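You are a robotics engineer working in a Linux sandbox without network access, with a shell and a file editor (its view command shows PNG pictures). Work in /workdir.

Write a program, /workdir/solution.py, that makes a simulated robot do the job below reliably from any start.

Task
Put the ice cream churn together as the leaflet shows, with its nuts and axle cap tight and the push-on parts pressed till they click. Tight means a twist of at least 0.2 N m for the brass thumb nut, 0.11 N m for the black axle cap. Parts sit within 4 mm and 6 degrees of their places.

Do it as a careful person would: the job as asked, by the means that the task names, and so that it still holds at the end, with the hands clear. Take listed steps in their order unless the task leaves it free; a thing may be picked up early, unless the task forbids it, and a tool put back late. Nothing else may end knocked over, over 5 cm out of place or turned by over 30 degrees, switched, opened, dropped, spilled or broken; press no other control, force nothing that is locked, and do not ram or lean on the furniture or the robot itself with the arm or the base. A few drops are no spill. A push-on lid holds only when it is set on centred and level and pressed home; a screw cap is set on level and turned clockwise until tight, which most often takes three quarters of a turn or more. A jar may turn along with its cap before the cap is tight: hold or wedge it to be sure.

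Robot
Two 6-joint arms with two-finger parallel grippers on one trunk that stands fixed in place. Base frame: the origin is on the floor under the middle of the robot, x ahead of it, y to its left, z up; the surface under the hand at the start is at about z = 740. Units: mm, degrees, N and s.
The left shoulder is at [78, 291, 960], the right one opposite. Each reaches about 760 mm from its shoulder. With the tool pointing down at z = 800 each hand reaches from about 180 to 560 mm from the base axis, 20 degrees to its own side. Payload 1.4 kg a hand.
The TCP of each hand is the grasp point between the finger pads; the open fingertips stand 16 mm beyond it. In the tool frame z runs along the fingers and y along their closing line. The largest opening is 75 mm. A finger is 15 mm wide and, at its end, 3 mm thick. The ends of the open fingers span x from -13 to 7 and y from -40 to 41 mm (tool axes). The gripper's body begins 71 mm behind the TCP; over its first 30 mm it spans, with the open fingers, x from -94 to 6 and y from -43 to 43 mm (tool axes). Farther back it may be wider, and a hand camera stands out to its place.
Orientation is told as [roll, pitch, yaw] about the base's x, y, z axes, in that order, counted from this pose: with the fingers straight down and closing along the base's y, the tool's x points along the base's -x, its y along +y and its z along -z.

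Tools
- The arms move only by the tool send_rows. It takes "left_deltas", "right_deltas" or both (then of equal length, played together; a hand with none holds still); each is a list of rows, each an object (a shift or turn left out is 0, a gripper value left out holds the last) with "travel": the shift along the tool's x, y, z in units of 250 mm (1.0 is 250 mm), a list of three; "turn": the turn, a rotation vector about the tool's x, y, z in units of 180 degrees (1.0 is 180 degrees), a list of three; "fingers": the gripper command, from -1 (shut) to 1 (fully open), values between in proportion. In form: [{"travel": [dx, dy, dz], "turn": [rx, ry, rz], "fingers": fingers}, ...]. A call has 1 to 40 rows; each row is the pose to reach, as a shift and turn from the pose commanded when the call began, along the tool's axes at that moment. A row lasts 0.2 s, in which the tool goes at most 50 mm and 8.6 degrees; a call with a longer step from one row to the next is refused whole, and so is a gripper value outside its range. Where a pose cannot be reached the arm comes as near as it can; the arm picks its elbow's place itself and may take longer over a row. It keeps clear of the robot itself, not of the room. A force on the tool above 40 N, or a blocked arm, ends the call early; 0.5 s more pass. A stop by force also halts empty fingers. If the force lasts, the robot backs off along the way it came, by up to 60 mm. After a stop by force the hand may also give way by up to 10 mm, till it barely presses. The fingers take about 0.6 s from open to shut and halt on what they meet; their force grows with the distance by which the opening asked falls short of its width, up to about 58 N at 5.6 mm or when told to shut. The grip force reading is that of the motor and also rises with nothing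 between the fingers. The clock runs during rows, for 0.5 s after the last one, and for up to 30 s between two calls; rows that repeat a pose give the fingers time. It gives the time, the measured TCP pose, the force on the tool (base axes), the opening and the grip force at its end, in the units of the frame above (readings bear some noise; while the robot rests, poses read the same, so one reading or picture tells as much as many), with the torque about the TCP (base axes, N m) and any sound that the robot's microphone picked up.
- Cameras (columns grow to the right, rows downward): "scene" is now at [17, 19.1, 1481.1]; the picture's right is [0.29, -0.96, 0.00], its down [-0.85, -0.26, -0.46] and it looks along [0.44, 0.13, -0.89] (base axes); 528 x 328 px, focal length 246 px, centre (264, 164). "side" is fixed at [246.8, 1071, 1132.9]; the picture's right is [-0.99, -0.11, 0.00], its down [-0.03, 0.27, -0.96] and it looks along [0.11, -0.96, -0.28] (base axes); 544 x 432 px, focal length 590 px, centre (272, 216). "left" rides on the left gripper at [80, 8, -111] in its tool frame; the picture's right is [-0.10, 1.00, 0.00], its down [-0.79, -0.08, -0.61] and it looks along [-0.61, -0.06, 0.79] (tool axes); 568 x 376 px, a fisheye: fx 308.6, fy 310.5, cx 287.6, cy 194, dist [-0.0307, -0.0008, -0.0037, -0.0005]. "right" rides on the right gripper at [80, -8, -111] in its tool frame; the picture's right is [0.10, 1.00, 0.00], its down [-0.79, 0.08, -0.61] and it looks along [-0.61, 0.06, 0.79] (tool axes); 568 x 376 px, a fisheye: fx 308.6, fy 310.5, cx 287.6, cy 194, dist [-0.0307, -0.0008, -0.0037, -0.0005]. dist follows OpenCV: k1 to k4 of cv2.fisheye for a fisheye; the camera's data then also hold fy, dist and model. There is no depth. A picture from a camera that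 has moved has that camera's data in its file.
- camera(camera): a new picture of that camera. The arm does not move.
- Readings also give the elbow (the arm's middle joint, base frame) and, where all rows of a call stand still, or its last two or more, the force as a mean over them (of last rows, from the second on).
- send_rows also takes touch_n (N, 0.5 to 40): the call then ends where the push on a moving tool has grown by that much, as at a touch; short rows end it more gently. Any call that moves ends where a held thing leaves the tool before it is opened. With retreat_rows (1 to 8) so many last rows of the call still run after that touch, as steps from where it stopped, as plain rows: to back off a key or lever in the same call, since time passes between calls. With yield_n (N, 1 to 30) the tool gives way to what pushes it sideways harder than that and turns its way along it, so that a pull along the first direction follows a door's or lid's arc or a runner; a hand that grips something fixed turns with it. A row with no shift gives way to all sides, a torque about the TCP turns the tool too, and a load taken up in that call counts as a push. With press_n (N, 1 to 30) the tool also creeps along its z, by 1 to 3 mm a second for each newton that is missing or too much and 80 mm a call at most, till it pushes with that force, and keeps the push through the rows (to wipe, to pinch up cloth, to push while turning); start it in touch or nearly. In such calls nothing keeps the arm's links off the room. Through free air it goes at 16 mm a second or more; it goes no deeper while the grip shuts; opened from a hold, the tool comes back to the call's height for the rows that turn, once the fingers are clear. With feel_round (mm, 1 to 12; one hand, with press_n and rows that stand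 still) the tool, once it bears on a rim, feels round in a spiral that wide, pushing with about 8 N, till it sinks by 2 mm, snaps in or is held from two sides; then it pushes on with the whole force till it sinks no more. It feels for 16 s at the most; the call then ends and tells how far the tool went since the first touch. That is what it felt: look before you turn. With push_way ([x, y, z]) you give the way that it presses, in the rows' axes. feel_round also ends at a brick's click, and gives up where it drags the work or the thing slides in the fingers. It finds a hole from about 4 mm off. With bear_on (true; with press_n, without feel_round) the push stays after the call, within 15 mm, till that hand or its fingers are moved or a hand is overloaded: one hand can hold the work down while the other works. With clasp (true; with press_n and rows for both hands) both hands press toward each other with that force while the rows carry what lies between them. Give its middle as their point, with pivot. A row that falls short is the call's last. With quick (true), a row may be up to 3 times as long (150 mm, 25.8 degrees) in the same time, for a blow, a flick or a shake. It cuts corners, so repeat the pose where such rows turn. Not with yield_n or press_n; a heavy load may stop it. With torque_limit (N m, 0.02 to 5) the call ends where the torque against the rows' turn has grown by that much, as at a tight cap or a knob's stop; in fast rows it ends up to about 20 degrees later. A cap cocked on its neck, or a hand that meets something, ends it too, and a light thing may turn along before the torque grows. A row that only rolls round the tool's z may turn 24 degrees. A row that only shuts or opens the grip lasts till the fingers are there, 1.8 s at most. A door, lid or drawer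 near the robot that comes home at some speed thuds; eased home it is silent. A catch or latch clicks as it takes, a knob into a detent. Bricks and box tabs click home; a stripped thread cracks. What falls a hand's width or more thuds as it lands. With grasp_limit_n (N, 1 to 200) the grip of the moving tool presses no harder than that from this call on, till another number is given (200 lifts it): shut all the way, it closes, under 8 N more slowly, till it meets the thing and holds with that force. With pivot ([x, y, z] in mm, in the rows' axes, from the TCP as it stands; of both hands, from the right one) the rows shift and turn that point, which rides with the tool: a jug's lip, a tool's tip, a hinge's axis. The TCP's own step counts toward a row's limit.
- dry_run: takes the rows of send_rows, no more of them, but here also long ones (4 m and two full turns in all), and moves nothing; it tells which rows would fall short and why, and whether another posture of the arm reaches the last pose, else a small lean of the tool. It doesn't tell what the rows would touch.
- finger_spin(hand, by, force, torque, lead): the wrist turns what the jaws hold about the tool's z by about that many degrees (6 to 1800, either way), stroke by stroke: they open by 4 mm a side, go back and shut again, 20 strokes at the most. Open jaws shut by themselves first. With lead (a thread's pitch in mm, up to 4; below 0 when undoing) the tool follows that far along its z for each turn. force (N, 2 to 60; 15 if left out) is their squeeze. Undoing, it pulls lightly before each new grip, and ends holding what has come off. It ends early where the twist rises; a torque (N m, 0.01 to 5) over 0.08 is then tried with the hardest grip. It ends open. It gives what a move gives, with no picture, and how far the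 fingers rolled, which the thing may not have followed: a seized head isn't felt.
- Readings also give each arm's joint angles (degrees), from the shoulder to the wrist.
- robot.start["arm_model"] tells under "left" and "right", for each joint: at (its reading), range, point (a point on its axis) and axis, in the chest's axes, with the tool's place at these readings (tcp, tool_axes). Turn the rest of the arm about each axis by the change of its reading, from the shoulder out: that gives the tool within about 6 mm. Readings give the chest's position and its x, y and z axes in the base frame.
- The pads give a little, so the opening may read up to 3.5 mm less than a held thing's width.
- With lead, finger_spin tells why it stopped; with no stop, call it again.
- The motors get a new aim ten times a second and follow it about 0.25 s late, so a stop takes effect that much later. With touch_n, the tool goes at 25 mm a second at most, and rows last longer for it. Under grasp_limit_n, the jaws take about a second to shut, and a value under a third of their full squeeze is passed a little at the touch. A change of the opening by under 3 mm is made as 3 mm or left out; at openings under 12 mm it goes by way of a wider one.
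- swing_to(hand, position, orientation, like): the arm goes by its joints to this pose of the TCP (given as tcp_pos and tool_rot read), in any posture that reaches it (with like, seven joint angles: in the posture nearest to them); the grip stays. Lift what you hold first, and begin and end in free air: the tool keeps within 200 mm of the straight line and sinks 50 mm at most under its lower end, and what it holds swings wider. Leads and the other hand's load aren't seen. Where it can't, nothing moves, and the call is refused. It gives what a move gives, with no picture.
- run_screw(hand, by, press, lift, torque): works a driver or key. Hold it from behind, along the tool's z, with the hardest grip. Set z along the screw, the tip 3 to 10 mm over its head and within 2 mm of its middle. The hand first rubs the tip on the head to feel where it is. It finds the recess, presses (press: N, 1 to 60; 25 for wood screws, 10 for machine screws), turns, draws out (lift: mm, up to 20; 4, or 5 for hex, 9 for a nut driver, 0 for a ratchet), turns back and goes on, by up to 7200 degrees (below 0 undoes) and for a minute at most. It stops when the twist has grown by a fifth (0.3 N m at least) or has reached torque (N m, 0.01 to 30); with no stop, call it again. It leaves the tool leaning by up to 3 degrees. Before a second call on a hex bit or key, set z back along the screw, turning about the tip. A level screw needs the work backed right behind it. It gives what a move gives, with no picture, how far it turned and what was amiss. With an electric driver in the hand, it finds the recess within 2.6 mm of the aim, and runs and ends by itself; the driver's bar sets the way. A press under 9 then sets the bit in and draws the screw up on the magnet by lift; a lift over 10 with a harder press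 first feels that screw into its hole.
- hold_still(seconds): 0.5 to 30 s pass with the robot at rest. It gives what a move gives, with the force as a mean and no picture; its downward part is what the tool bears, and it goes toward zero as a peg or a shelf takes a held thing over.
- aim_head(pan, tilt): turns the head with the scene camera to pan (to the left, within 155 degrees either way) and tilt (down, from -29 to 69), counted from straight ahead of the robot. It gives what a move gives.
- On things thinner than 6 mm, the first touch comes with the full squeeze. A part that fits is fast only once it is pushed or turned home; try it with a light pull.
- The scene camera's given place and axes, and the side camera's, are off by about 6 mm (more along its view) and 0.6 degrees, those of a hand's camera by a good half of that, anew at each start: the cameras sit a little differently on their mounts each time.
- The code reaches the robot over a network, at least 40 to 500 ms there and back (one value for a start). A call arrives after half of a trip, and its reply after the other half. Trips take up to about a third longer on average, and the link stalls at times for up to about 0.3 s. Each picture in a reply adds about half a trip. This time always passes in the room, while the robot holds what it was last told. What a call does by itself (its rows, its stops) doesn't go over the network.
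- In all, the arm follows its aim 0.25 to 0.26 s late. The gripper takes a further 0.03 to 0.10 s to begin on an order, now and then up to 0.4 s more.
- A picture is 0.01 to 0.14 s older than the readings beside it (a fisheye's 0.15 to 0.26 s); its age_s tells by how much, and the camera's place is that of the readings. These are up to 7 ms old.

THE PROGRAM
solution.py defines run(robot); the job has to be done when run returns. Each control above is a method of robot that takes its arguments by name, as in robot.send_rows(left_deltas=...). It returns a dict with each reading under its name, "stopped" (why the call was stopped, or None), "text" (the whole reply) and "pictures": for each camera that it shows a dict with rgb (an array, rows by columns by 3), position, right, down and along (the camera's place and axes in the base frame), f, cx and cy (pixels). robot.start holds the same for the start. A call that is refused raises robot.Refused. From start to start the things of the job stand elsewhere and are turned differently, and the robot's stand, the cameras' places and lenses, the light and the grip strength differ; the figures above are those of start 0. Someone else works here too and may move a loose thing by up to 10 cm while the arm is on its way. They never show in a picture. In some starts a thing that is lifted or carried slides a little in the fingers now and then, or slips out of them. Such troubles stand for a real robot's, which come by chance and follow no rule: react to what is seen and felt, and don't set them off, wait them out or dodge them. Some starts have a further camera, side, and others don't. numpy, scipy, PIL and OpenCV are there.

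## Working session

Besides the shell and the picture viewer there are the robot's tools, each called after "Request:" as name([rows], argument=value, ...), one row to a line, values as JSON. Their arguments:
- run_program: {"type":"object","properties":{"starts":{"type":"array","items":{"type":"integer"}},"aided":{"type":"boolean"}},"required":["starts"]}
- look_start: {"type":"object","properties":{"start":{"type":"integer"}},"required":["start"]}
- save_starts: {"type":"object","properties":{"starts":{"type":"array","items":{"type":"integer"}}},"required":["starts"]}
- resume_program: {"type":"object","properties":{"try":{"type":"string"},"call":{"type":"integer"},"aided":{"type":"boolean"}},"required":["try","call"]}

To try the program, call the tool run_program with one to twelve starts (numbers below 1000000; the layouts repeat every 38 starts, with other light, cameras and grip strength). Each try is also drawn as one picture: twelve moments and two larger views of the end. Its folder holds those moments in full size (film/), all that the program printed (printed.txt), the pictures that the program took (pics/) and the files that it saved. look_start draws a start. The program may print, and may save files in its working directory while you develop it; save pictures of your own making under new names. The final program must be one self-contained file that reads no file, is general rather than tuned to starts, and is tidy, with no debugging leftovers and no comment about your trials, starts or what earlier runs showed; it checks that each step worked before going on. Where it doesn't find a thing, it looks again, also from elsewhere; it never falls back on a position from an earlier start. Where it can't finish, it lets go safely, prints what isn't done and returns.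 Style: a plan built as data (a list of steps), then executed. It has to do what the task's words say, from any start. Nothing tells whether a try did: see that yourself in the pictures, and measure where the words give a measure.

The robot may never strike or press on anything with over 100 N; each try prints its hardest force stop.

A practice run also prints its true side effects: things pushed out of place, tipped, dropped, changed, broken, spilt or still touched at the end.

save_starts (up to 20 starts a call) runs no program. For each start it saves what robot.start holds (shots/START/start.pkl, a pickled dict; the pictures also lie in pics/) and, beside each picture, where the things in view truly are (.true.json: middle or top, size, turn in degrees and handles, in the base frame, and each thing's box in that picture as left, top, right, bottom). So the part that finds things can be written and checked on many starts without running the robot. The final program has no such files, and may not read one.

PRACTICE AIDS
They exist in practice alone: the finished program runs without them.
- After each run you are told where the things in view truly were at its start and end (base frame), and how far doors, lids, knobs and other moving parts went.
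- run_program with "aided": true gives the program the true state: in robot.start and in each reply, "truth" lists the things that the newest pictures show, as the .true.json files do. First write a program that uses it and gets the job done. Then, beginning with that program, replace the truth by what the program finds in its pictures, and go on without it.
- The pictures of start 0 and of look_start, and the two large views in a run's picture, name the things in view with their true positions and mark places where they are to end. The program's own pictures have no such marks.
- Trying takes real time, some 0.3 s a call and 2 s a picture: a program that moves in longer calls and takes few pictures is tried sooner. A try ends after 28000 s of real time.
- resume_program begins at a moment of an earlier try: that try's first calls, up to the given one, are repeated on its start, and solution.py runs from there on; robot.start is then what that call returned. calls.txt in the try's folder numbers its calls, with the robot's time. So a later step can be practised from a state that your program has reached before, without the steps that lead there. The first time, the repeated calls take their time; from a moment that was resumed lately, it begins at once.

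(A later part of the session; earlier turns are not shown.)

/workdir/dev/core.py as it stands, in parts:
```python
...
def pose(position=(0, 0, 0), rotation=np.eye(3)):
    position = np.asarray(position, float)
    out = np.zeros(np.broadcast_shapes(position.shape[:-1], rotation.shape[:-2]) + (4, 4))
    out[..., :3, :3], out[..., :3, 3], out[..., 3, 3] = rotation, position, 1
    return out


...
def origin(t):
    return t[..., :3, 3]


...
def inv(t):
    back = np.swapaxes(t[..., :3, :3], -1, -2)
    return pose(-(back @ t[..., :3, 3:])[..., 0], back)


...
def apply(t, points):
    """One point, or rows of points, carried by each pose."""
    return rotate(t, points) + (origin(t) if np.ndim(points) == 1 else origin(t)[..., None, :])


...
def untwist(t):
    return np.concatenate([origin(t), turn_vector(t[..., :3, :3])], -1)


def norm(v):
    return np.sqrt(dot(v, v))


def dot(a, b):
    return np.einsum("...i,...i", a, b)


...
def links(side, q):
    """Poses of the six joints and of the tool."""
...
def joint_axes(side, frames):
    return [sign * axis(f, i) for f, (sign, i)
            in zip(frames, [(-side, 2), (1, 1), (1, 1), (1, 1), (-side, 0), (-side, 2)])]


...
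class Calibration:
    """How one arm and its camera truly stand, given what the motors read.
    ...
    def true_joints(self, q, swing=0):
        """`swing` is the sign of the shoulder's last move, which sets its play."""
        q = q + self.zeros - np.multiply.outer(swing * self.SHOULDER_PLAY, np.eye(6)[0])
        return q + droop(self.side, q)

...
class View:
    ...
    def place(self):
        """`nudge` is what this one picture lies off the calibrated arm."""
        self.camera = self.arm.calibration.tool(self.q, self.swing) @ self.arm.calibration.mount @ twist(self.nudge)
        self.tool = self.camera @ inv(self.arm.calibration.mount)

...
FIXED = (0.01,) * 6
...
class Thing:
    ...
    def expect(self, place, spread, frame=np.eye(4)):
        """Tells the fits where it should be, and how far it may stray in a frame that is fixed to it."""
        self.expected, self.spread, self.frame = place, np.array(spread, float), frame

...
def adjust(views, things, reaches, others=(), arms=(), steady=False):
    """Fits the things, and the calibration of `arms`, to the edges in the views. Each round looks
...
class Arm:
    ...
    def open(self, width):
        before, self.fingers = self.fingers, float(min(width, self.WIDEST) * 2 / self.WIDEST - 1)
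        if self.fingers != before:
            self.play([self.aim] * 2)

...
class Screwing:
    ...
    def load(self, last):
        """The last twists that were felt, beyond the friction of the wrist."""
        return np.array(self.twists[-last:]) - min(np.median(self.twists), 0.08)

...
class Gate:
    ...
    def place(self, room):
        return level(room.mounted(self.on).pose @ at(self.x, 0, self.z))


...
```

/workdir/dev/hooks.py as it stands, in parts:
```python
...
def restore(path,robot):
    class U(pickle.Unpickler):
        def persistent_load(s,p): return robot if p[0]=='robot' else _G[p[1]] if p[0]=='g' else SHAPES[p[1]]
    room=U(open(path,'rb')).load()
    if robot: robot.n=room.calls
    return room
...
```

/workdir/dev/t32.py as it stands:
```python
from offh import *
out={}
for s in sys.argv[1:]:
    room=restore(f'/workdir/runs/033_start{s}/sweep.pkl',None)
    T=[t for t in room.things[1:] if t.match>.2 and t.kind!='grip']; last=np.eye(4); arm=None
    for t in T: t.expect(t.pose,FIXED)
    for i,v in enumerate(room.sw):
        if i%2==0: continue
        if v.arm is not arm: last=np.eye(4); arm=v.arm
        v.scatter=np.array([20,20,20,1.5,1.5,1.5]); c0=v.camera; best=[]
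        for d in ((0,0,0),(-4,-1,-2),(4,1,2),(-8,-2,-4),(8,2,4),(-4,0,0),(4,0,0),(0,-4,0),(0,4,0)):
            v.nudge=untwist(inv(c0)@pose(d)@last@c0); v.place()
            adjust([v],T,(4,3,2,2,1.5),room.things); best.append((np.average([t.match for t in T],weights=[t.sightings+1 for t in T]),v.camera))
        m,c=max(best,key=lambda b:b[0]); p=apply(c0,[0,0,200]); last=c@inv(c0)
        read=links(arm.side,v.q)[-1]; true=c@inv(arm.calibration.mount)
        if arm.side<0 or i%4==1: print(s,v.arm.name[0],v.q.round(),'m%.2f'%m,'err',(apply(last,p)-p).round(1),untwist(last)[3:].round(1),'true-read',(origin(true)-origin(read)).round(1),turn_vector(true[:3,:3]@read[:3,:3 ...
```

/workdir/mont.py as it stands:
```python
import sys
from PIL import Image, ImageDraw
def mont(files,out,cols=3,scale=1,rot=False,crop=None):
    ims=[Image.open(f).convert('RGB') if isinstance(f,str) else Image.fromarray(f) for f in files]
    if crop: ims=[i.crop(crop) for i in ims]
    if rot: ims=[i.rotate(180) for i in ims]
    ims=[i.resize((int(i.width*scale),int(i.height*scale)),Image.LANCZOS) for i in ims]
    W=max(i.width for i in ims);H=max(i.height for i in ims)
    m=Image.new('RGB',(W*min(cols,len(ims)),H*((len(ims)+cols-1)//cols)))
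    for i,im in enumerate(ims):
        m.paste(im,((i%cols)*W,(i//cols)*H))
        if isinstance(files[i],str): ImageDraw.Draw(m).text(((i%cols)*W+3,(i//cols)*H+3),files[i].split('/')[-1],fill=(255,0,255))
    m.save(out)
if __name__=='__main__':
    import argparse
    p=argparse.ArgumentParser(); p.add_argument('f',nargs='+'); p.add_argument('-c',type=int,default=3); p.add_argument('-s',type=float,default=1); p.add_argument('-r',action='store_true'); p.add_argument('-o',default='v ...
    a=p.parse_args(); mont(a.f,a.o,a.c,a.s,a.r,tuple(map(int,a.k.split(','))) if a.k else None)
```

```bash
cd /workdir && cat dev/main.py dev/hooks.py build.py dev/ed.py; sed -n 1,95p src/d_shape.py
```

```text
import traceback
_S={}
def log(*a):
    r=_S['robot']
    with open('log.txt','a') as f: print('%4d %5.0f'%(r.n,r.t),*a,file=f)
def tr(kind,near=None):
    w={'can':'cream can','lid':'can lid','large gear':'yellow gear','small gear':'orange gear','crank':'green crank'}.get(kind,kind)
    L=[t for t in _S['robot'].truth or [] if t['name'].endswith(w)]
    if near is not None: L=sorted(L,key=lambda t:norm(np.array(t['centre'])-near))[:1]
    return ' '.join('T(%d %d %d y%d t%d)'%(*t['centre'],t['yaw'],t['tilt']) for t in L)
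def world(th): return th.holder.tool@th.pose if th.holder else th.pose
def desc(th):
    p=world(th); m=apply(p,th.shape.centre)
    return '%s (%.1f %.1f %.1f y%.0f t%.1f m%.2f) %s'%(th.kind,*m,heading(axis(p,0)),angle(axis(p),UP),th.match,tr(th.kind,m))
def odd(r): return [l for l in r['text'].split('\n') if not l.startswith(('left_','right_','time','chest','left joints','right joints','head','camera','picture'))]
class Spy:
    def __init__(s,robot): s.r=robot; s.n=0; s.start=robot.start; s.Refused=robot.Refused; s.truth=robot.start.get('truth'); s.t=0
    def __getattr__(s,k):
        f=getattr(s.r,k)
        def g(**kw):
            r=f(**kw); s.n+=1; s.t=r.get('time',s.t)
            if r.get('truth'): s.truth=r['truth']
            o=[l for l in odd(r) if k!='camera' or 'heard' in l]
            if o: log('      said',str(o)[:200])
            return r
        return g
def wrap_(owner,name,before=None,after=None):
    f=getattr(owner,name) if owner else _G[name]
    def g(*a,**k):
        if before: before(*a,**k)
        r=f(*a,**k)
        if after: after(r,*a,**k)
        return r
    setattr(owner,name,g) if owner else _G.__setitem__(name,g)
def _gr(g): return 'none' if not g.arm else '%s cost %.1f hold %s tilt %.0f'%(g.arm.name,g.cost,g.hold.point,angle(axis(g.tool),-UP))
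def _save(name,room):
    room.calls=_S['robot'].n
    with open('s%d.pkl'%room.calls,'wb') as f: _P(f).dump(room)
    log('==',name,'cpu %.0f'%time.process_time())
wrap_(None,'survey',None,lambda r,room:[log('  ',desc(t)) for t in room.things])
wrap_(None,'carry_out',lambda room,step,part:_save('%d %s'%(PLAN.index(step),step.part),room))
wrap_(None,'recover',lambda room:log(' recover'))
wrap_(None,'plan_move',None,lambda g,room,th,seats,*a:log(' plan',_gr(g),'direct' if g.ends is seats else g.arm and 'relay %s'%origin(g.ends[0])))
wrap_(None,'inspect',None,lambda r,room,arm,th,*a:log(' inspect',desc(th)))
wrap_(None,'inspect_churn',None,lambda r,room,arm:log(' churn %.2f'%_S['lock'],*[desc(t) for t in room.churn if t.kind=='pail' or t is _S.get('part')]))
wrap_(None,'take_hold',None,lambda r,room,th,g,v:log(' hold',desc(th),'lock %.2f'%_S['lock'],'off',apply(inv(g.arm.tool)@th.pose@g.tool,PAD)-PAD,g.arm.opening))
wrap_(None,'pick',None,lambda r,room,th,g,v:log(' picked',untwist(inv(g.tool@pose(PAD))@inv(inv(g.tool))@th.pose@g.tool@pose(PAD)).round(1),'far %.1f m %.2f'%(th.farther,th.match)))
wrap_(None,'release',lambda room,arm:log(' release',arm.held and desc(arm.held)))
wrap_(None,'better_pail_place',None,lambda r,room:r is None or log(' drag to',origin(r),heading(axis(r,0)).round()))
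def _f0(room,th,v): _S['p']=th.pose
def _f1(r,room,th,v):
    d=untwist(inv(_S['p']@th.frame)@th.pose@th.frame)
    if norm(d[:3])>.5 or norm(d[3:])>1.5: log('    follow',d.round(1),'m %.2f'%th.match)
wrap_(None,'follow',_f0,_f1)
def _run0(s): _S['part']=s.part; _save('fit '+s.part.kind,s.room)
wrap_(Fitting,'run',_run0)
wrap_(Fitting,'approach',None,lambda r,s,p:log(' approach',desc(s.part),'drift',untwist(inv(s.arm.calibration.tool(s.arm.q,s.arm.swing))@s.arm.tool).round(1),'q',s.arm.q.round()))
wrap_(Fitting,'entries',lambda s,g:_S.update(gate=g.place(s.room)))
wrap_(Fitting,'poke',None,lambda r,s,p,*a:log('  poke aim',untwist(inv(_S['gate'])@p)[[0,1,5]].round(1),'got',s.offset(_S['gate']).round(1),'tilt %.1f m %.2f/%.2f'%(angle(axis(world(s.part)),UP),s.part.match,_S['lock']),tr(s.part.kind,origin(p))))
wrap_(Fitting,'lower',None,lambda r,s,p,h:log('  lower',h,s.offset(p).round(1)))
wrap_(Arm,'bear',None,lambda r,s,f:f!=2.5 and log('   bear',f,origin(world(s.held)).round(1),s.reply[s.name+'_contact_force'],s.opening))
def _st0(s): _S['k']=len(s.twists)
wrap_(Screwing,'stroke',_st0,lambda r,s:log('  stroke',s.part.turned,r,s.arm.opening,' '.join('%d'%(100*t) for t in s.twists[_S['k']:]),tr(s.part.kind,origin(s.seat)),tr('pail')))
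wrap_(Screwing,'run',lambda s:log(' screw',s.arm.name,len(s.tools),angle(axis(s.tools[0]),-UP).round()))
wrap_(None,'search',None,lambda r,c,k,*a:r and log('   search',k,'%.2f'%r.match,r.middle.round(),len(a[1])))
wrap_(None,'lock_on',None,lambda r,*a:_S.update(lock=r))
def _cap(*a):
    if _S['robot'].t>LIMIT or _S.get('troubles',0)>MAXT: raise SystemExit('dev limit')
wrap_(Arm,'look',_cap)
LIMIT,MAXT=3300,7
def _ti(s,*a):
    Exception.__init__(s,*a); _S['troubles']=_S.get('troubles',0)+1; log('!! trouble',*a,[f.name for f in traceback.extract_stack()[-9:-1] if f.name!='g'])
Trouble.__init__=_ti
_run=run
def run(robot):
    robot=_S['robot']=Spy(robot)
    if RESUME:
        path=RESUME
        def Room_(robot):
            room=restore(path,robot)
            for a in room.arms: a.read(robot.start)
            return room
        _G['survey']=lambda room:None; room=Room_(robot); keep=Room
        class Fake:
            def __new__(c,robot): _G['Room']=keep; return room
        _G['Room']=Fake; del PLAN[:len(room.churn)-1]
    try: _run(robot)
    except BaseException: log(traceback.format_exc()); print(traceback.format_exc()[-700:])
    log('END cpu %.0f'%time.process_time())
RESUME=None
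import pickle,os,sys,time,io
np.set_printoptions(precision=2,suppress=True,linewidth=200,legacy='1.25')
cv2.setNumThreads(0)
class Spy:
    def __init__(s,robot): s.r=robot; s.n=0; s.start=robot.start; s.Refused=robot.Refused; s.truth=robot.start.get('truth')
    def __getattr__(s,k):
        f=getattr(s.r,k)
        def g(**kw):
            r=f(**kw); s.n+=1
            if r.get('truth'): s.truth=r['truth']
            return r
        return g
_G=globals()
class _P(pickle.Pickler):
    def persistent_id(s,o):
        if isinstance(o,Spy): return ('robot',)
        if isinstance(o,type) and _G.get(o.__name__) is o: return ('g',o.__name__)
        if isinstance(o,Shape): return ('shape',[k for k,v in SHAPES.items() if v is o][0])
def save(name,room):
    room.calls=room.arms[0].robot.n
    with open(name+'.pkl','wb') as f: _P(f).dump(room)
    print('SAVED',name,'call',room.calls)
def restore(path,robot):
    class U(pickle.Unpickler):
        def persistent_load(s,p): return robot if p[0]=='robot' else _G[p[1]] if p[0]=='g' else SHAPES[p[1]]
    room=U(open(path,'rb')).load()
    if robot: robot.n=room.calls
    return room
_play=Arm.play
def _logplay(s,aims,**kw):
    try: return _play(s,aims,**kw)
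    finally:
        r=s.reply
        with open('plays.pkl','ab') as f: pickle.dump(dict(n=s.robot.n,h=s.name,rows=len(aims),aim=s.aim,q=s.q,tool=s.tool,by=[sys._getframe(i).f_code.co_name for i in (1,2,3,4)],opening=s.opening,force=r[s.name+'_contact_force'],moment=r[s.name+'_moment'],text=r['text'],lags=s.lags.copy()),f)
Arm.play=_logplay
_look=Arm.look
def _loglook(s):
    v=_look(s); v.n=s.robot.n; v.truth=s.robot.truth; return v
Arm.look=_loglook
_adjust=adjust
def adjust(views,things,reaches,others=(),arms=(),**kw):
    r=_adjust(views,things,reaches,others,arms,**kw)
    by=sys._getframe(1).f_code.co_name
    if by!='search' and hasattr(views[0],'n') and not _G.get('OFFLINE'):
        with open('fits.pkl','ab') as f: pickle.dump(dict(by=by,views=[dict(n=v.n,h=v.arm.name,q=v.q,swing=v.swing,opening=v.opening,nudge=v.nudge,truth=v.truth,cal=(v.arm.calibration.given_mount,v.arm.calibration.errors)) for v in views],things=[dict(kind=t.kind,pose=t.pose,holder=t.holder and t.holder.name,fit=t in things,farther=t.farther,match=t.match,prior=(t.expected,t.spread,t.frame)) for t in dict.fromkeys([*things,*others])]),f)
    return r
def truth(robot,*words):
    for t in robot.truth or []:
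        if any(t['name'].endswith(w) for w in words): print('   T',t['name'],t['centre'],t['yaw'],t['tilt'],t['foot_top_z'])
def sync(room,run,n):
    f=open(f'/workdir/runs/{run}/plays.pkl','rb'); robot=room.arms[0].robot; robot.n=n
    try:
        while 1:
            e=pickle.load(f)
            for a in room.arms:
                if e['n']<=n and e['h']==a.name: a.aim=e['aim']; a.lags=e['lags']
    except EOFError: pass
    for a in room.arms: a.read(robot.start)
import glob,sys
def text(): return ''.join(open(f).read() for f in sorted(glob.glob('/workdir/src/[a-z]_*.py')))
if __name__=='__main__':
    t=text()
    open('/workdir/dev/core.py','w').write(t)
    if len(sys.argv)>1:
        for f in sys.argv[1:]:
            if f!='final': t+='\n\n'+open(f).read()
        open('/workdir/solution.py','w').write(t)
def sub(f,a,b):
    f='/workdir/'+f; s=open(f).read(); assert s.count(a)>=1,(f,a); open(f,'w').write(s.replace(a,b,1))
def between(f,a,b,new):
    f='/workdir/'+f; s=open(f).read(); i=s.index(a); j=s.index(b,i+1) if b else len(s); open(f,'w').write(s[:i]+new+s[j:])


# ---------------------------------------------------------------- shapes

# A sharp rim shows from all sides, a soft one only against what lies behind it.
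NONE, SHARP, SOFT = range(3)


class Shape:
    """A solid of upright tubes and blocks, with sample points on its edges."""

    def __init__(self, step):
        self.step, self.tubes, self.blocks = step, [], []
        self.edges, self.soft_edges, self.walls = np.zeros((0, 2, 3)), np.zeros((0, 2, 3)), np.zeros((0, 5))

    def spaced(self, length):
        count = max(1, int(length / self.step + 0.01))
        return (np.arange(count)[:, None] + 0.5) / count

    def lines(self, *corners):
        corners = np.array(corners, float)
        for a, b in zip(corners, corners[1:]):
            points = a + self.spaced(norm(b - a)) * (b - a)
            self.edges = np.r_[self.edges, np.stack([points, 0 * points + unit(b - a)], 1)]
        return self

    def ring(self, r, z, x=0, rim=SHARP):
        turns = rz(360 * self.spaced(max(2 * np.pi * r, 14 * self.step))[:, 0])
        points = np.stack([r * axis(turns, 0) + [x, 0, z], axis(turns, 1)], 1)
        if rim == SHARP:
            self.edges = np.r_[self.edges, points]
        elif rim == SOFT:
            self.soft_edges = np.r_[self.soft_edges, points]
        return self

    def tube(self, r, z0, z1, x=0, bore=0, rims=(SHARP, SHARP)):
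        """`r` and `bore` are radii, or pairs of them for foot and top."""
        r, bore = np.broadcast_to(r, 2), np.broadcast_to(bore, 2)
        self.tubes.append((x, z0, z1, r, bore))
        for radius, z, rim in zip([*r, *bore], (z0, z1) * 2, rims * 2):
            if radius:
                self.ring(radius, z, x, rim)
        t = self.spaced(z1 - z0)
        self.walls = np.r_[self.walls, [x, 0, z0, r[0], (r[1] - r[0]) / (z1 - z0)] + t * [0, 0, z1 - z0, r[1] - r[0], 0]]
        return self

    def block(self, *spans):
        low, high = np.sort(spans).T
        self.blocks.append(((low + high) / 2, (high - low) / 2))
        for a, b in itertools.combinations(itertools.product(*spans), 2):
            if np.not_equal(a, b).sum() == 1:
                self.lines(a, b)
        return self

    def finish(self):
        """Drops the edges where pieces merge, and scatters points through the solid."""
        points, along = self.edges[:, :1], self.edges[:, 1:]
        around = np.radians(np.arange(5, 360, 15))[:, None]
        across = unit(np.cross(along, [0.3, 0.5, 0.8]))
        probes = points + 0.3 * (np.cos(around) * across + np.sin(around) * np.cross(along, across))
        filled = (self.distance(probes) < 0).mean(1)
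        self.edges = self.edges[(abs(filled - 0.5) > 0.1) & (filled < 0.95)]
        self.hull = np.r_[self.edges[:, 0], self.soft_edges[:, 0],
                          *[self.walls[:, :3] + self.walls[:, 3:4] * way for way in (X, -X, Y, -Y)]]
        low, high = self.hull.min(0), self.hull.max(0)
        self.centre = (low + high) / 2
        self.radius = norm(self.hull - self.centre).max()
        cloud = np.random.default_rng(0).uniform(low, high, (6000, 3))
        self.core = cloud[self.distance(cloud) < -0.7]
        return self

    def distance(self, p):
        """Distance of points from the solid, negative inside."""
        gaps = [abs(p - centre) - half for centre, half in self.blocks]
        for x, z0, z1, r, bore in self.tubes:
            out, z = np.hypot(p[..., 0] - x, p[..., 1]), p[..., 2]
            wall = out - np.interp(z, (z0, z1), r)
            if bore[0]:
                wall = np.maximum(wall, np.interp(z, (z0, z1), bore) - out)
            gaps.append(np.stack([wall, np.maximum(z0 - z, z - z1)], -1))
        return np.min([norm(np.maximum(g, 0)) + np.minimum(g.max(-1), 0) for g in gaps], 0)

    def hides(self, p, eye, skin=0.15):
        """Whether the solid stands between each point and the eye."""
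        way, hidden = eye - p + 1e-6, np.zeros(len(p), bool)
        for centre, half in self.blocks:
            middle, span = (centre - p) / way, (half - skin) / abs(way)
            hidden |= np.maximum((middle - span).max(1), 0) < np.minimum((middle + span).min(1), 1)
        for x, z0, z1, r, bore in self.tubes:
            start = p - x * X
            ends = np.sort(np.clip(([[z0 + skin], [z1 - skin]] - p[:, 2]) / way[:, 2], 0, 1), 0)
            nearest = np.clip(-dot(start[:, :2], way[:, :2]) / dot(way[:, :2], way[:, :2]), *ends)
            stops = start + np.r_[ends, [nearest]][..., None] * way
            out, z = norm(stops[..., :2]), stops[..., 2]
            through = (out < np.interp(z, (z0, z1), bore) + skin).all(0)
```

```bash
cd /workdir/dev && cat offh.py; time python3 t32.py 34 37 8 2>&1 | cut -c1-200
```

```text
import os; os.environ["OPENBLAS_NUM_THREADS"]="1"
import sys; sys.path.insert(0,'/workdir'); sys.path.insert(0,'/workdir/dev')
from build import text
OFFLINE=1
exec(text()); exec(open('/workdir/dev/hooks.py').read())
from mont import mont
import glob
def dots(v,uv,box=None,k=2.5,col=(255,0,255),gamma=1,im=None):
    l,t,r,b=box or (0,0,568,376)
    if im is None: im=cv2.resize((255*(v.rgb[t:b,l:r]/255)**gamma).astype(np.uint8),None,fx=k,fy=k,interpolation=cv2.INTER_CUBIC)
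    for p in (uv-[l,t]+.5)*k-.5: cv2.circle(im,tuple((p*16).round().astype(int)),10,col,-1,cv2.LINE_AA,4)
    return im
def crop(v,th,T,size=300,show=True,pad=1.25,gamma=.7):
    pl=th.seen_from(v); c=apply(pl,th.shape.centre); r=int(np.clip(310*th.shape.radius*pad/norm(c),10,180)); u=np.clip(v.project(c).round().astype(int),[r,r],[568-r,376-r])
    uv=[v.project(apply(t.seen_from(v),t.shape.outline(origin(inv(t.seen_from(v))))[0])) for t in T if t.holder in(None,v.arm)] if show else []
    return dots(v,np.concatenate(uv+[np.zeros((0,2))]),(u[0]-r,u[1]-r,u[0]+r,u[1]+r),size/2/r,gamma=gamma)
34 r [ 8. 36. 87. 37. 90.  0.] m0.47 err [ 0.3  0.2 -0. ] [-0.  -0.1 -0. ] true-read [-1.  -3.1 -4.1] [-2.1  3.7 -2.1]
34 r [ 8. 41. 79. 40. 90. -0.] m0.45 err [ 0.7 -0.4  0. ] [ 0.   0.  -0.1] true-read [-0.8 -1.  -4.1] [-2.   3.8 -1.8]
34 r [ 8. 46. 70. 44. 90.  0.] m0.47 err [ 0.6 -0.2 -0.1] [-0.2  0.2 -0. ] true-read [-0.3 -2.9 -4.2] [-2.2  3.9 -2.1]
34 r [ 8. 51. 61. 48. 90.  0.] m0.47 err [-0.4 -1.  -0.7] [-0.2  0.2 -0.2] true-read [-1.6 -0.8 -4.7] [-2.2  4.  -1.9]
34 r [ 8. 56. 52. 52. 90. -0.] m0.49 err [-4.7  0.1 -2.4] [-0.   0.6  0.1] true-read [-5.  -2.4 -6.1] [-2.1  4.4 -1.9]
34 r [ 8. 61. 42. 57. 90.  0.] m0.46 err [-8.7 -0.7 -4.9] [-0.1  0.8  0.1] true-read [-8.7 -3.  -8.6] [-2.1  4.7 -1.9]
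34 r [ 8. 66. 32. 62. 90. -0.] m0.47 err [-12.7  -2.2  -7.5] [ 0.1  1.2 -0.1] true-read [-12.2  -4.4 -10.8] [-2.   5.1 -2.1]
34 r [ 8. 70. 27. 63. 90.  0.] m0.47 err [-14.9  -6.2  -9.1] [ 0.1  1.6 -0.3] true-read [-14.6  -5.4 -12.2] [-2.   5.5 -2. ]
34 r [ 8. 76. 25. 58. 90.  0.] m0.45 err [-13.3  -4.4 -10.3] [0.5 1.1 0.2] true-read [-13.2  -4.3 -14.2] [-1.6  4.9 -1.5]
34 r [  8.  77.  21.  61.  90. -90.] m0.26 err [-16.5  -5.3 -10.5] [ 0.7  1.  -0.3] true-read [-16.7  -6.1 -17.4] [-1.3  4.9 -2. ]
34 r [  8.  71.  27.  63.  90. -90.] m0.35 err [-15.4  -6.   -8.8] [ 0.   0.7 -0.7] true-read [-16.2  -6.3 -14.7] [-2.   4.5 -2.4]
34 r [  8.  64.  39.  57.  90. -90.] m0.36 err [-10.   -4.9  -5.8] [-0.2  0.3 -0.5] true-read [-11.3  -5.2 -11.8] [-2.2  4.2 -2.2]
34 r [  8.  58.  51.  51.  90. -90.] m0.37 err [-5.3 -4.1 -3.7] [-0.   0.1 -0.4] true-read [-6.8 -4.7 -9.7] [-2.   3.9 -2.1]
34 r [  8.  52.  63.  45.  90. -90.] m0.39 err [-0.8 -2.9 -1.3] [-0.  -0.2 -0.4] true-read [-2.8 -3.8 -7.3] [-2.   3.6 -2.1]
34 r [  8.  46.  73.  41.  90. -90.] m0.41 err [-0.4 -2.5 -1.6] [ 0.  -0.2 -0.4] true-read [-2.5 -3.9 -7.4] [-2.   3.6 -2.1]
34 l [ 8. 41. 60. 59. 90. -0.] m0.56 err [ 0.4 -2.6 -0.4] [-0.  -0.1 -0.2] true-read [-0.1 -2.4  2.6] [ 1.7 -1.3  2.1]
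34 l [ 8. 51. 43. 67. 90.  0.] m0.56 err [ 0.5 -3.3 -0.2] [-0.1 -0.  -0.4] true-read [ 0.2 -3.3  2.6] [ 1.6 -1.2  2. ]
34 l [ 8. 61. 24. 75. 90. -0.] m0.55 err [ 1.  -0.6 -0.4] [-0.  -0.  -0.1] true-read [ 0.4 -3.8  2.3] [ 1.7 -1.2  2. ]
34 l [ 8. 71. 25. 63. 90. -0.] m0.45 err [ 1.   0.  -0.9] [-0.  -0.1  0. ] true-read [ 0.1 -3.3  1.5] [ 1.7 -1.3  2.1]
34 l [  8.  58.  34.  69.  90. -90.] m0.46 err [ 0.9 -0.5 -1.6] [-0.3  0.3 -0.2] true-read [-1.1 -2.3  3. ] [ 1.5 -0.9  1.9]
34 l [  8.  46.  55.  59.  90. -90.] m0.48 err [ 0.6  0.1 -1.3] [-0.1  0.3 -0.1] true-read [-1.7 -1.4  3.7] [ 1.6 -0.9  1.9]
37 r [ 8. 36. 87. 37. 89.  1.] m0.49 err [-1.9 -1.1 -1.1] [ 0.1  0.1 -0.2] true-read [-1.9 -6.8 -7.8] [-1.8  6.1  2.1]
37 r [ 8. 41. 79. 41. 90.  0.] m0.51 err [-5.6  0.1 -2.1] [ 0.3 -0.3  0. ] true-read [-5.6 -5.8 -8.7] [-1.6  5.8  2.3]
37 r [ 8. 46. 71. 44. 90.  0.] m0.50 err [-6.6 -3.9 -2.9] [ 0.  -0.  -0.2] true-read [-6.8 -7.1 -9.4] [-1.8  6.1  2.4]
37 r [ 8. 51. 60. 48. 90. -0.] m0.53 err [-11.5  -3.4  -3.2] [-0.   0.1 -0.1] true-read [-11.1  -9.3  -9.6] [-1.9  6.2  2.2]
37 r [ 8. 56. 52. 52. 90. -0.] m0.54 err [-14.9  -4.8  -3.1] [-0.2 -0.  -0.2] true-read [-14.5 -10.5  -9.6] [-2.1  6.1  2.1]
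37 r [ 8. 61. 42. 57. 90. -0.] m0.57 err [-18.7  -7.3  -4.6] [-0.2  0.3 -0.3] true-read [-18. -13. -11.] [-2.1  6.4  1.9]
37 r [ 8. 66. 33. 61. 90.  0.] m0.57 err [-21.9  -9.3  -5. ] [-0.3  0.4 -0.5] true-read [-20.9 -14.9 -11.2] [-2.2  6.6  1.8]
37 r [ 8. 71. 26. 64. 90.  0.] m0.54 err [-24.8 -11.3  -6.5] [-0.3  0.7 -0.7] true-read [-23.5 -16.8 -12.4] [-2.1  6.9  1.6]
37 r [ 8. 78. 21. 61. 90. -0.] m0.57 err [-26.5 -15.3  -6.9] [-0.5  0.6 -1.1] true-read [-25.6 -17.6 -12.8] [-2.3  6.8  1.5]
37 r [  8.  76.  25.  59.  90. -90.] m0.47 err [-23.2 -14.7 -10.2] [-0.3  1.6 -0.9] true-read [-18.8 -18.4 -20.7] [-2.1  7.8  1.4]
37 r [  8.  70.  28.  62.  90. -90.] m0.47 err [-22.6 -13.8  -8.3] [ 0.2  1.  -1. ] true-read [-18.8 -17.7 -19. ] [-1.6  7.1  1.4]
37 r [  8.  65.  38.  57.  90. -90.] m0.47 err [-19.9 -12.1  -7.1] [ 0.2  0.6 -1. ] true-read [-16.6 -15.9 -17.7] [-1.6  6.8  1.3]
37 r [  8.  58.  51.  51.  90. -90.] m0.50 err [-14.9  -9.2  -6.5] [-0.2  0.7 -0.8] true-read [-11.7 -12.7 -16.8] [-2.   6.8  1.5]
37 r [  8.  52.  63.  45.  90. -90.] m0.53 err [-10.6  -6.9  -6.3] [ 0.3  0.9 -0.6] true-read [ -7.3 -10.7 -17.1] [-1.6  7.   1.7]
37 r [  8.  46.  74.  40.  90. -90.] m0.48 err [-6.7 -5.5 -6.1] [ 1.1  0.8 -0.6] true-read [ -3.6  -9.8 -17.4] [-0.7  6.9  1.7]
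37 l [ 8. 41. 61. 58. 90. -0.] m0.48 err [ 0.4 -1.5 -0.2] [-0.1 -0.2 -0.1] true-read [-0.3 -1.7  1.8] [-0.7 -0.6 -0.7]
37 l [ 8. 51. 43. 66. 90.  0.] m0.46 err [ 0.5 -0.5 -0. ] [-0.  -0.2 -0. ] true-read [-0.2 -0.7  1.7] [-0.7 -0.6 -0.6]
37 l [ 8. 61. 26. 74. 90.  0.] m0.46 err [ 0.7 -0.8 -0. ] [-0.1 -0.2 -0.1] true-read [ 0.1 -0.9  1.6] [-0.7 -0.6 -0.7]
37 l [ 8. 75. 18. 68. 90. -0.] m0.46 err [ 2.3 -1.3  0.5] [-0.1 -0.4 -0.1] true-read [ 1.7 -1.   1.7] [-0.8 -0.7 -0.7]
37 l [  8.  46.  55.  59.  90. -90.] m0.49 err [ 0.8  1.2 -1.6] [-0.   0.3  0.3] true-read [0.6 0.6 0.2] [-0.7 -0.1 -0.4]
8 r [ 8. 36. 87. 37. 89.  0.] m0.43 err [ 0.5  0.5 -1.5] [ 0.2 -0.1  0. ] true-read [-0.7 -2.1  1.4] [-1.1 -0.6  2.5]
8 r [ 8. 40. 79. 40. 90. -0.] m0.42 err [ 0.2  0.1 -1.1] [ 0.2 -0.6 -0.1] true-read [-1.6 -0.   1.4] [-1.  -1.1  2.6]
8 r [ 8. 46. 70. 44. 90.  0.] m0.41 err [ 0.6  1.1 -1.8] [ 0.4 -0.6  0.2] true-read [-0.7 -2.1  0.5] [-0.8 -1.1  2.7]
8 r [ 8. 51. 61. 48. 90. -0.] m0.46 err [ 1.1 -0.3 -1.8] [0.2 0.  0. ] true-read [-0.2 -0.6  1. ] [-1.  -0.4  2.8]
8 r [ 8. 56. 52. 52. 90.  0.] m0.50 err [ 1.4 -0.5 -1.7] [ 0.2 -0.   0.1] true-read [ 0.2 -0.8  1. ] [-1.  -0.4  2.8]
8 r [ 8. 61. 42. 57. 90.  0.] m0.48 err [ 0.7 -0.6 -0.5] [ 0.5 -0.8  0.1] true-read [-0.9 -1.1  1.3] [-0.7 -1.2  2.9]
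8 r [ 8. 66. 33. 62. 90.  0.] m0.47 err [ 0.6 -0.5 -0.8] [ 0.4 -0.5 -0.2] true-read [-0.9 -0.7  1.2] [-0.8 -0.9  2.6]
8 r [ 8. 72. 24. 65. 90. -0.] m0.47 err [ 0.7 -2.7 -0.2] [ 0.1 -0.5 -0.4] true-read [-0.7 -2.6  1.9] [-1.1 -0.9  2.3]
8 r [ 8. 77. 25. 59. 90. -0.] m0.43 err [ 1.3 -0.4  0.5] [-0.1 -0.9 -0.1] true-read [-0.2 -0.8  2.2] [-1.3 -1.2  2.6]
8 r [  8.  76.  25.  59.  90. -90.] m0.40 err [ 1.2 -0.1 -4. ] [ 0.   0.3 -0.1] true-read [ 2.1  2.  -0.4] [-1.2 -0.1  2.6]
8 r [  8.  70.  30.  61.  90. -90.] m0.44 err [ 1.2  0.4 -2.9] [ 0.2  0.1 -0.1] true-read [1.8 2.6 0.6] [-1.  -0.3  2.7]
8 r [  8.  64.  40.  56.  90. -90.] m0.45 err [ 1.3 -1.2 -2. ] [ 0.2 -0.  -0.2] true-read [1.7 1.1 1.6] [-0.9 -0.4  2.6]
8 r [  8.  58.  51.  51.  90. -90.] m0.44 err [ 0.9 -1.8 -1.8] [ 0.2 -0.2 -0.3] true-read [0.9 0.4 1.8] [-1.  -0.6  2.4]
8 r [  8.  52.  62.  46.  90. -90.] m0.44 err [ 1.  -0.2 -2.3] [ 0.   0.  -0.1] true-read [1.2 2.2 1.6] [-1.1 -0.4  2.6]
8 r [  8.  46.  73.  41.  90. -90.] m0.45 err [ 1.  -0.7 -3.3] [ 0.2  0.2 -0.1] true-read [1.3 1.5 0.6] [-1.  -0.3  2.6]
8 l [ 8. 40. 61. 58. 90. -0.] m0.45 err [ 0.4 -0.9 -0.6] [-0.2 -0.  -0. ] true-read [-0.9  2.9  3.5] [-5.1 -1.5  1.7]
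8 l [ 8. 51. 43. 66. 90.  0.] m0.44 err [-0.4 -0.3 -0.9] [-0.1 -0.2 -0. ] true-read [-1.7  3.9  2.6] [-5.  -1.7  1.7]
8 l [ 8. 60. 27. 73. 90. -0.] m0.36 err [ 4.3 -1.9 -5.5] [-0.1  0.9 -0. ] true-read [ 3.6  2.6 -1.1] [-4.9 -0.6  1.8]
8 l [  8.  64.  27.  71.  90. -90.] m0.48 err [ 3.9 -1.1 -6.1] [-0.5  0.5  0.3] true-read [ 1.   3.7 -5.5] [-5.4 -1.   1.9]
8 l [  8.  53.  43.  64.  90. -90.] m0.48 err [ 0.1  0.5 -0.6] [-0.3 -0.2  0.1] true-read [-3.2  4.7  0.5] [-5.3 -1.7  1.5]
real	1m10.644s
user	1m9.627s
sys	0m0.603s
```

```bash
cd /workdir/dev && cat > t33.py <<'E'
from offh import *
out=[]
for s in sys.argv[1:]:
    room=restore(f'/workdir/runs/033_start{s}/sweep.pkl',None)
    T=[t for t in room.things[1:] if t.match>.2 and t.kind!='grip']; last=np.eye(4); arm=None
    for t in T: t.expect(t.pose,FIXED)
    for i,v in enumerate(room.sw):
        if i%2==0: continue
        if v.arm is not arm: last=np.eye(4); arm=v.arm
        v.scatter=np.array([20,20,20,1.5,1.5,1.5]); c0=v.camera; best=[]
        for d in ((0,0,0),(-4,-1,-2),(4,1,2),(-8,-2,-4),(8,2,4),(-4,0,0),(4,0,0),(0,-4,0),(0,4,0)):
            v.nudge=untwist(inv(c0)@pose(d)@last@c0); v.place()
            adjust([v],T,(4,3,2,2,1.5),room.things); best.append((np.average([t.match for t in T],weights=[t.sightings+1 for t in T]),v.camera))
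        m,c=max(best,key=lambda b:b[0]); last=c@inv(c0)
        out.append(dict(s=s,side=arm.side,q=v.q,swing=v.swing,c0=c0,c=c,mount=arm.calibration.given_mount,errors=arm.calibration.errors,m=m))
pickle.dump(out,open('/tmp/sw.pkl','wb'))
E
python3 t33.py 34 37 8; cat > t34.py <<'E'
from offh import *
D=pickle.load(open('/tmp/sw.pkl','rb')); last=None
for d in D:
    cal=Calibration(d['side'],d['mount'],d['errors']); side=d['side']
    read,true=origin(links(side,[cal.READY,cal.READY+cal.zeros])[-1]); t=read-true
    if last!=(d['s'],side): print(d['s'],side,'errors',d['errors'].round(1),'t',t.round(1)); last=(d['s'],side)
    q=cal.true_joints(d['q'],d['swing']); f=links(side,q); ax=joint_axes(side,f)
    J=np.array([np.r_[np.cross(a,origin(f[-1])-origin(fr)),a] for a,fr in zip(ax,f)]).T
    dq=np.degrees(np.linalg.solve(J,np.r_[t,0,0,0]))
    p=apply(d['c0'],[0,0,200]); e=apply(d['c']@inv(d['c0']),p)-p
    s=1+dot(e,t)/dot(t,t)
    if norm(t)>10: print('  ',d['q'].round(),'err',e.round(1),'s %.2f'%s,'dq',dq.round(1),'s*max %.1f s*norm %.1f'%(s*abs(dq).max(),s*norm(dq)),'res',(e-(s-1)*t).round(1))
E
python3 t34.py
```

```text
34 -1 errors [-0.2 -1.3  2.3 -0.2 -1.2  0.   0.7  0.5  0.6  3.5  1.8  2.1  0.5 -0.  -0.2  0.1 -0.2  0. ] t [16.7  0.8  0.9]
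   [ 8. 36. 87. 37. 90.  0.] err [ 0.3  0.2 -0. ] s 1.02 dq [-0.2  3.4 -5.9  2.5 -0.1 -0.2] s*max 6.0 s*norm 7.4 res [-0.   0.2 -0.1]
   [ 8. 41. 79. 40. 90. -0.] err [ 0.7 -0.4  0. ] s 1.04 dq [-0.2  3.7 -6.6  2.9 -0.1 -0.2] s*max 6.9 s*norm 8.5 res [ 0.  -0.5 -0. ]
   [ 8. 46. 70. 44. 90.  0.] err [ 0.6 -0.2 -0.1] s 1.03 dq [-0.2  4.1 -7.5  3.4 -0.1 -0.2] s*max 7.8 s*norm 9.6 res [ 0.  -0.2 -0.1]
   [ 8. 51. 61. 48. 90.  0.] err [-0.4 -1.  -0.7] s 0.97 dq [-0.2  4.7 -8.9  4.1 -0.1 -0.2] s*max 8.6 s*norm 10.6 res [ 0.1 -1.  -0.6]
   [ 8. 56. 52. 52. 90. -0.] err [-4.7  0.1 -2.4] s 0.72 dq [ -0.2   5.7 -10.9   5.2  -0.   -0.2] s*max 7.8 s*norm 9.6 res [ 0.1  0.4 -2.1]
   [ 8. 61. 42. 57. 90.  0.] err [-8.7 -0.7 -4.9] s 0.47 dq [ -0.2   7.4 -14.5   7.   -0.   -0.2] s*max 6.7 s*norm 8.3 res [ 0.2 -0.3 -4.5]
   [ 8. 66. 32. 62. 90. -0.] err [-12.7  -2.2  -7.5] s 0.22 dq [ -0.2  11.2 -22.2  11.   -0.   -0.2] s*max 4.8 s*norm 5.9 res [ 0.4 -1.6 -6.8]
   [ 8. 70. 27. 63. 90.  0.] err [-14.9  -6.2  -9.1] s 0.07 dq [ -0.2  15.4 -30.9  15.5  -0.   -0.2] s*max 2.0 s*norm 2.5 res [ 0.7 -5.5 -8.3]
   [ 8. 76. 25. 58. 90.  0.] err [-13.3  -4.4 -10.3] s 0.17 dq [ -0.2  17.4 -35.4  18.   -0.   -0.2] s*max 5.9 s*norm 7.2 res [ 0.7 -3.7 -9.6]
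   [  8.  77.  21.  61.  90. -90.] err [-16.5  -5.3 -10.5] s -0.03 dq [ -0.2  25.5 -51.8  26.3  -0.1  -0.2] s*max -1.7 s*norm -2.1 res [ 0.7 -4.5 -9.6]
   [  8.  71.  27.  63.  90. -90.] err [-15.4  -6.   -8.8] s 0.04 dq [ -0.2  14.9 -30.   15.1  -0.   -0.2] s*max 1.2 s*norm 1.5 res [ 0.7 -5.3 -7.9]
   [  8.  64.  39.  57.  90. -90.] err [-10.   -4.9  -5.8] s 0.37 dq [ -0.2   8.1 -16.1   7.9  -0.   -0.2] s*max 6.0 s*norm 7.3 res [ 0.5 -4.5 -5.3]
   [  8.  58.  51.  51.  90. -90.] err [-5.3 -4.1 -3.7] s 0.66 dq [ -0.2   5.8 -11.3   5.5  -0.   -0.2] s*max 7.5 s*norm 9.2 res [ 0.4 -3.9 -3.5]
   [  8.  52.  63.  45.  90. -90.] err [-0.8 -2.9 -1.3] s 0.94 dq [-0.2  4.6 -8.7  4.1 -0.1 -0.2] s*max 8.2 s*norm 10.0 res [ 0.2 -2.8 -1.3]
   [  8.  46.  73.  41.  90. -90.] err [-0.4 -2.5 -1.6] s 0.96 dq [-0.2  3.9 -7.2  3.3 -0.1 -0.2] s*max 7.0 s*norm 8.5 res [ 0.2 -2.5 -1.6]
34 1 errors [ 0.   1.4  2.7  0.  -1.1 -0.   0.6  0.6  0.4 -1.4  2.6  2.   0.3  0.2  0.1  0.   0.1 -0. ] t [-5.1 -3.4  4.8]
37 -1 errors [-0.1  0.2  2.6 -0.  -1.  -0.  -0.1  0.2  0.6  5.9  0.1 -2.7  0.1  0.1 -0.   0.1 -0.1 -0. ] t [26.6  2.8 -3.4]
   [ 8. 36. 87. 37. 89.  1.] err [-1.9 -1.1 -1.1] s 0.93 dq [-0.1  6.  -9.   3.1 -0.  -0.1] s*max 8.4 s*norm 10.5 res [-0.1 -0.9 -1.4]
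   [ 8. 41. 79. 41. 90.  0.] err [-5.6  0.1 -2.1] s 0.81 dq [ -0.1   6.3 -10.1   3.8  -0.   -0.1] s*max 8.1 s*norm 10.1 res [-0.4  0.7 -2.7]
   [ 8. 46. 71. 44. 90.  0.] err [-6.6 -3.9 -2.9] s 0.76 dq [ -0.1   6.9 -11.4   4.6  -0.   -0.1] s*max 8.7 s*norm 10.7 res [-0.1 -3.2 -3.7]
   [ 8. 51. 60. 48. 90. -0.] err [-11.5  -3.4  -3.2] s 0.58 dq [ -0.1   8.  -13.8   5.9  -0.   -0.1] s*max 8.0 s*norm 9.9 res [-0.3 -2.3 -4.6]
   [ 8. 56. 52. 52. 90. -0.] err [-14.9  -4.8  -3.1] s 0.45 dq [ -0.1   9.4 -16.8   7.4  -0.   -0.1] s*max 7.5 s*norm 9.3 res [-0.3 -3.3 -5. ]
   [ 8. 61. 42. 57. 90. -0.] err [-18.7  -7.3  -4.6] s 0.31 dq [ -0.1  12.2 -22.6  10.5  -0.   -0.1] s*max 7.0 s*norm 8.5 res [-0.3 -5.4 -7. ]
   [ 8. 66. 33. 61. 90.  0.] err [-21.9  -9.3  -5. ] s 0.18 dq [ -0.1  17.  -32.6  15.6  -0.   -0.1] s*max 6.0 s*norm 7.3 res [-0.2 -7.  -7.7]
   [ 8. 71. 26. 64. 90.  0.] err [-24.8 -11.3  -6.5] s 0.08 dq [ -0.1  26.5 -52.2  25.7  -0.   -0.1] s*max 4.1 s*norm 5.0 res [-0.3 -8.8 -9.6]
   [ 8. 78. 21. 61. 90. -0.] err [-26.5 -15.3  -6.9] s 0.00 dq [ -0.1  41.4 -83.2  41.8  -0.   -0.1] s*max 0.2 s*norm 0.2 res [  0.  -12.5 -10.2]
   [  8.  76.  25.  59.  90. -90.] err [-23.2 -14.7 -10.2] s 0.14 dq [ -0.1  27.9 -55.6  27.7  -0.   -0.1] s*max 7.8 s*norm 9.5 res [ -0.4 -12.3 -13.1]
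   [  8.  70.  28.  62.  90. -90.] err [-22.6 -13.8  -8.3] s 0.16 dq [ -0.1  22.6 -44.2  21.6  -0.   -0.1] s*max 6.9 s*norm 8.5 res [ -0.2 -11.5 -11.1]
   [  8.  65.  38.  57.  90. -90.] err [-19.9 -12.1  -7.1] s 0.26 dq [ -0.1  13.9 -26.3  12.4  -0.   -0.1] s*max 6.7 s*norm 8.3 res [ -0.2 -10.   -9.6]
   [  8.  58.  51.  51.  90. -90.] err [-14.9  -9.2  -6.5] s 0.45 dq [ -0.1   9.6 -17.5   7.9  -0.   -0.1] s*max 7.8 s*norm 9.6 res [-0.3 -7.7 -8.4]
   [  8.  52.  63.  45.  90. -90.] err [-10.6  -6.9  -6.3] s 0.61 dq [ -0.1   7.7 -13.4   5.7  -0.   -0.1] s*max 8.2 s*norm 10.1 res [-0.4 -5.8 -7.6]
   [  8.  46.  74.  40.  90. -90.] err [-6.7 -5.5 -6.1] s 0.76 dq [ -0.1   6.6 -11.    4.4  -0.   -0.1] s*max 8.4 s*norm 10.3 res [-0.4 -4.9 -6.9]
37 1 errors [ 0.3 -0.2  2.3  0.1 -0.7  0.  -0.3  0.1  0.  -0.6 -1.  -0.4  0.4  0.1  0.2  0.  -0.  -0. ] t [-2.4  1.5  0.8]
8 -1 errors [-1.2  0.3  3.3 -0.3 -1.1 -0.  -0.2  0.4  0.3 -0.6 -0.2 -2.9  0.5  0.1 -0.3  0.1 -0.1 -0. ] t [-1.7  2.3  3.4]
8 1 errors [ 1.  -0.6  2.8  0.4 -0.9  0.  -0.9  0.7  0.1 -2.7 -4.6  2.5  0.3  0.3 -0.   0.1  0.  -0.1] t [-11.9  11.2   4.2]
   [ 8. 36. 68. 56. 90.  0.] err [ 0.2 -0.8 -0.5] s 0.95 dq [-1.2 -3.5  4.8 -1.2 -0.4 -1.1] s*max 4.5 s*norm 6.0 res [-0.4 -0.3 -0.3]
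   [ 8. 40. 61. 58. 90. -0.] err [ 0.4 -0.9 -0.6] s 0.94 dq [-1.2 -3.8  5.5 -1.6 -0.4 -1.1] s*max 5.2 s*norm 6.7 res [-0.3 -0.2 -0.3]
   [ 8. 46. 52. 62. 90. -0.] err [ 0.  -0.6 -0.8] s 0.97 dq [-1.1 -4.4  6.9 -2.4 -0.4 -1.1] s*max 6.6 s*norm 8.4 res [-0.4 -0.2 -0.6]
   [ 8. 51. 43. 66. 90.  0.] err [-0.4 -0.3 -0.9] s 0.99 dq [-1.1 -5.5  9.1 -3.5 -0.4 -1. ] s*max 9.0 s*norm 11.2 res [-0.5 -0.2 -0.9]
   [ 8. 56. 34. 71. 90.  0.] err [ 1.7 -0.3 -3. ] s 0.87 dq [-1.1 -7.4 13.2 -5.6 -0.4 -1. ] s*max 11.5 s*norm 14.1 res [ 0.2  1.1 -2.5]
   [ 8. 60. 27. 73. 90. -0.] err [ 4.3 -1.9 -5.5] s 0.66 dq [ -1.1 -10.6  19.8  -9.1  -0.4  -1. ] s*max 13.1 s*norm 16.1 res [ 0.3  1.8 -4.1]
   [ 8. 67. 25. 68. 90. -0.] err [ 4.9 -2.9 -7. ] s 0.58 dq [ -1.  -13.7  26.2 -12.5  -0.4  -1. ] s*max 15.1 s*norm 18.5 res [-0.1  1.8 -5.2]
   [  8.  64.  27.  71.  90. -90.] err [ 3.9 -1.1 -6.1] s 0.70 dq [ -1.  -11.4  21.5 -10.   -0.3  -1. ] s*max 15.2 s*norm 18.6 res [ 0.4  2.2 -4.9]
   [  8.  58.  33.  68.  90. -90.] err [ 1.8 -1.8 -3.2] s 0.81 dq [-1.1 -7.7 13.9 -6.1 -0.4 -1. ] s*max 11.2 s*norm 13.8 res [-0.5  0.3 -2.4]
   [  8.  53.  43.  64.  90. -90.] err [ 0.1  0.5 -0.6] s 1.01 dq [-1.1 -5.5  9.3 -3.7 -0.4 -1. ] s*max 9.3 s*norm 11.6 res [ 0.2  0.4 -0.7]
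   [  8.  46.  55.  59.  90. -90.] err [ 0.1  0.8 -0.1] s 1.03 dq [-1.1 -4.3  6.6 -2.3 -0.4 -1. ] s*max 6.8 s*norm 8.6 res [ 0.4  0.5 -0.2]
```

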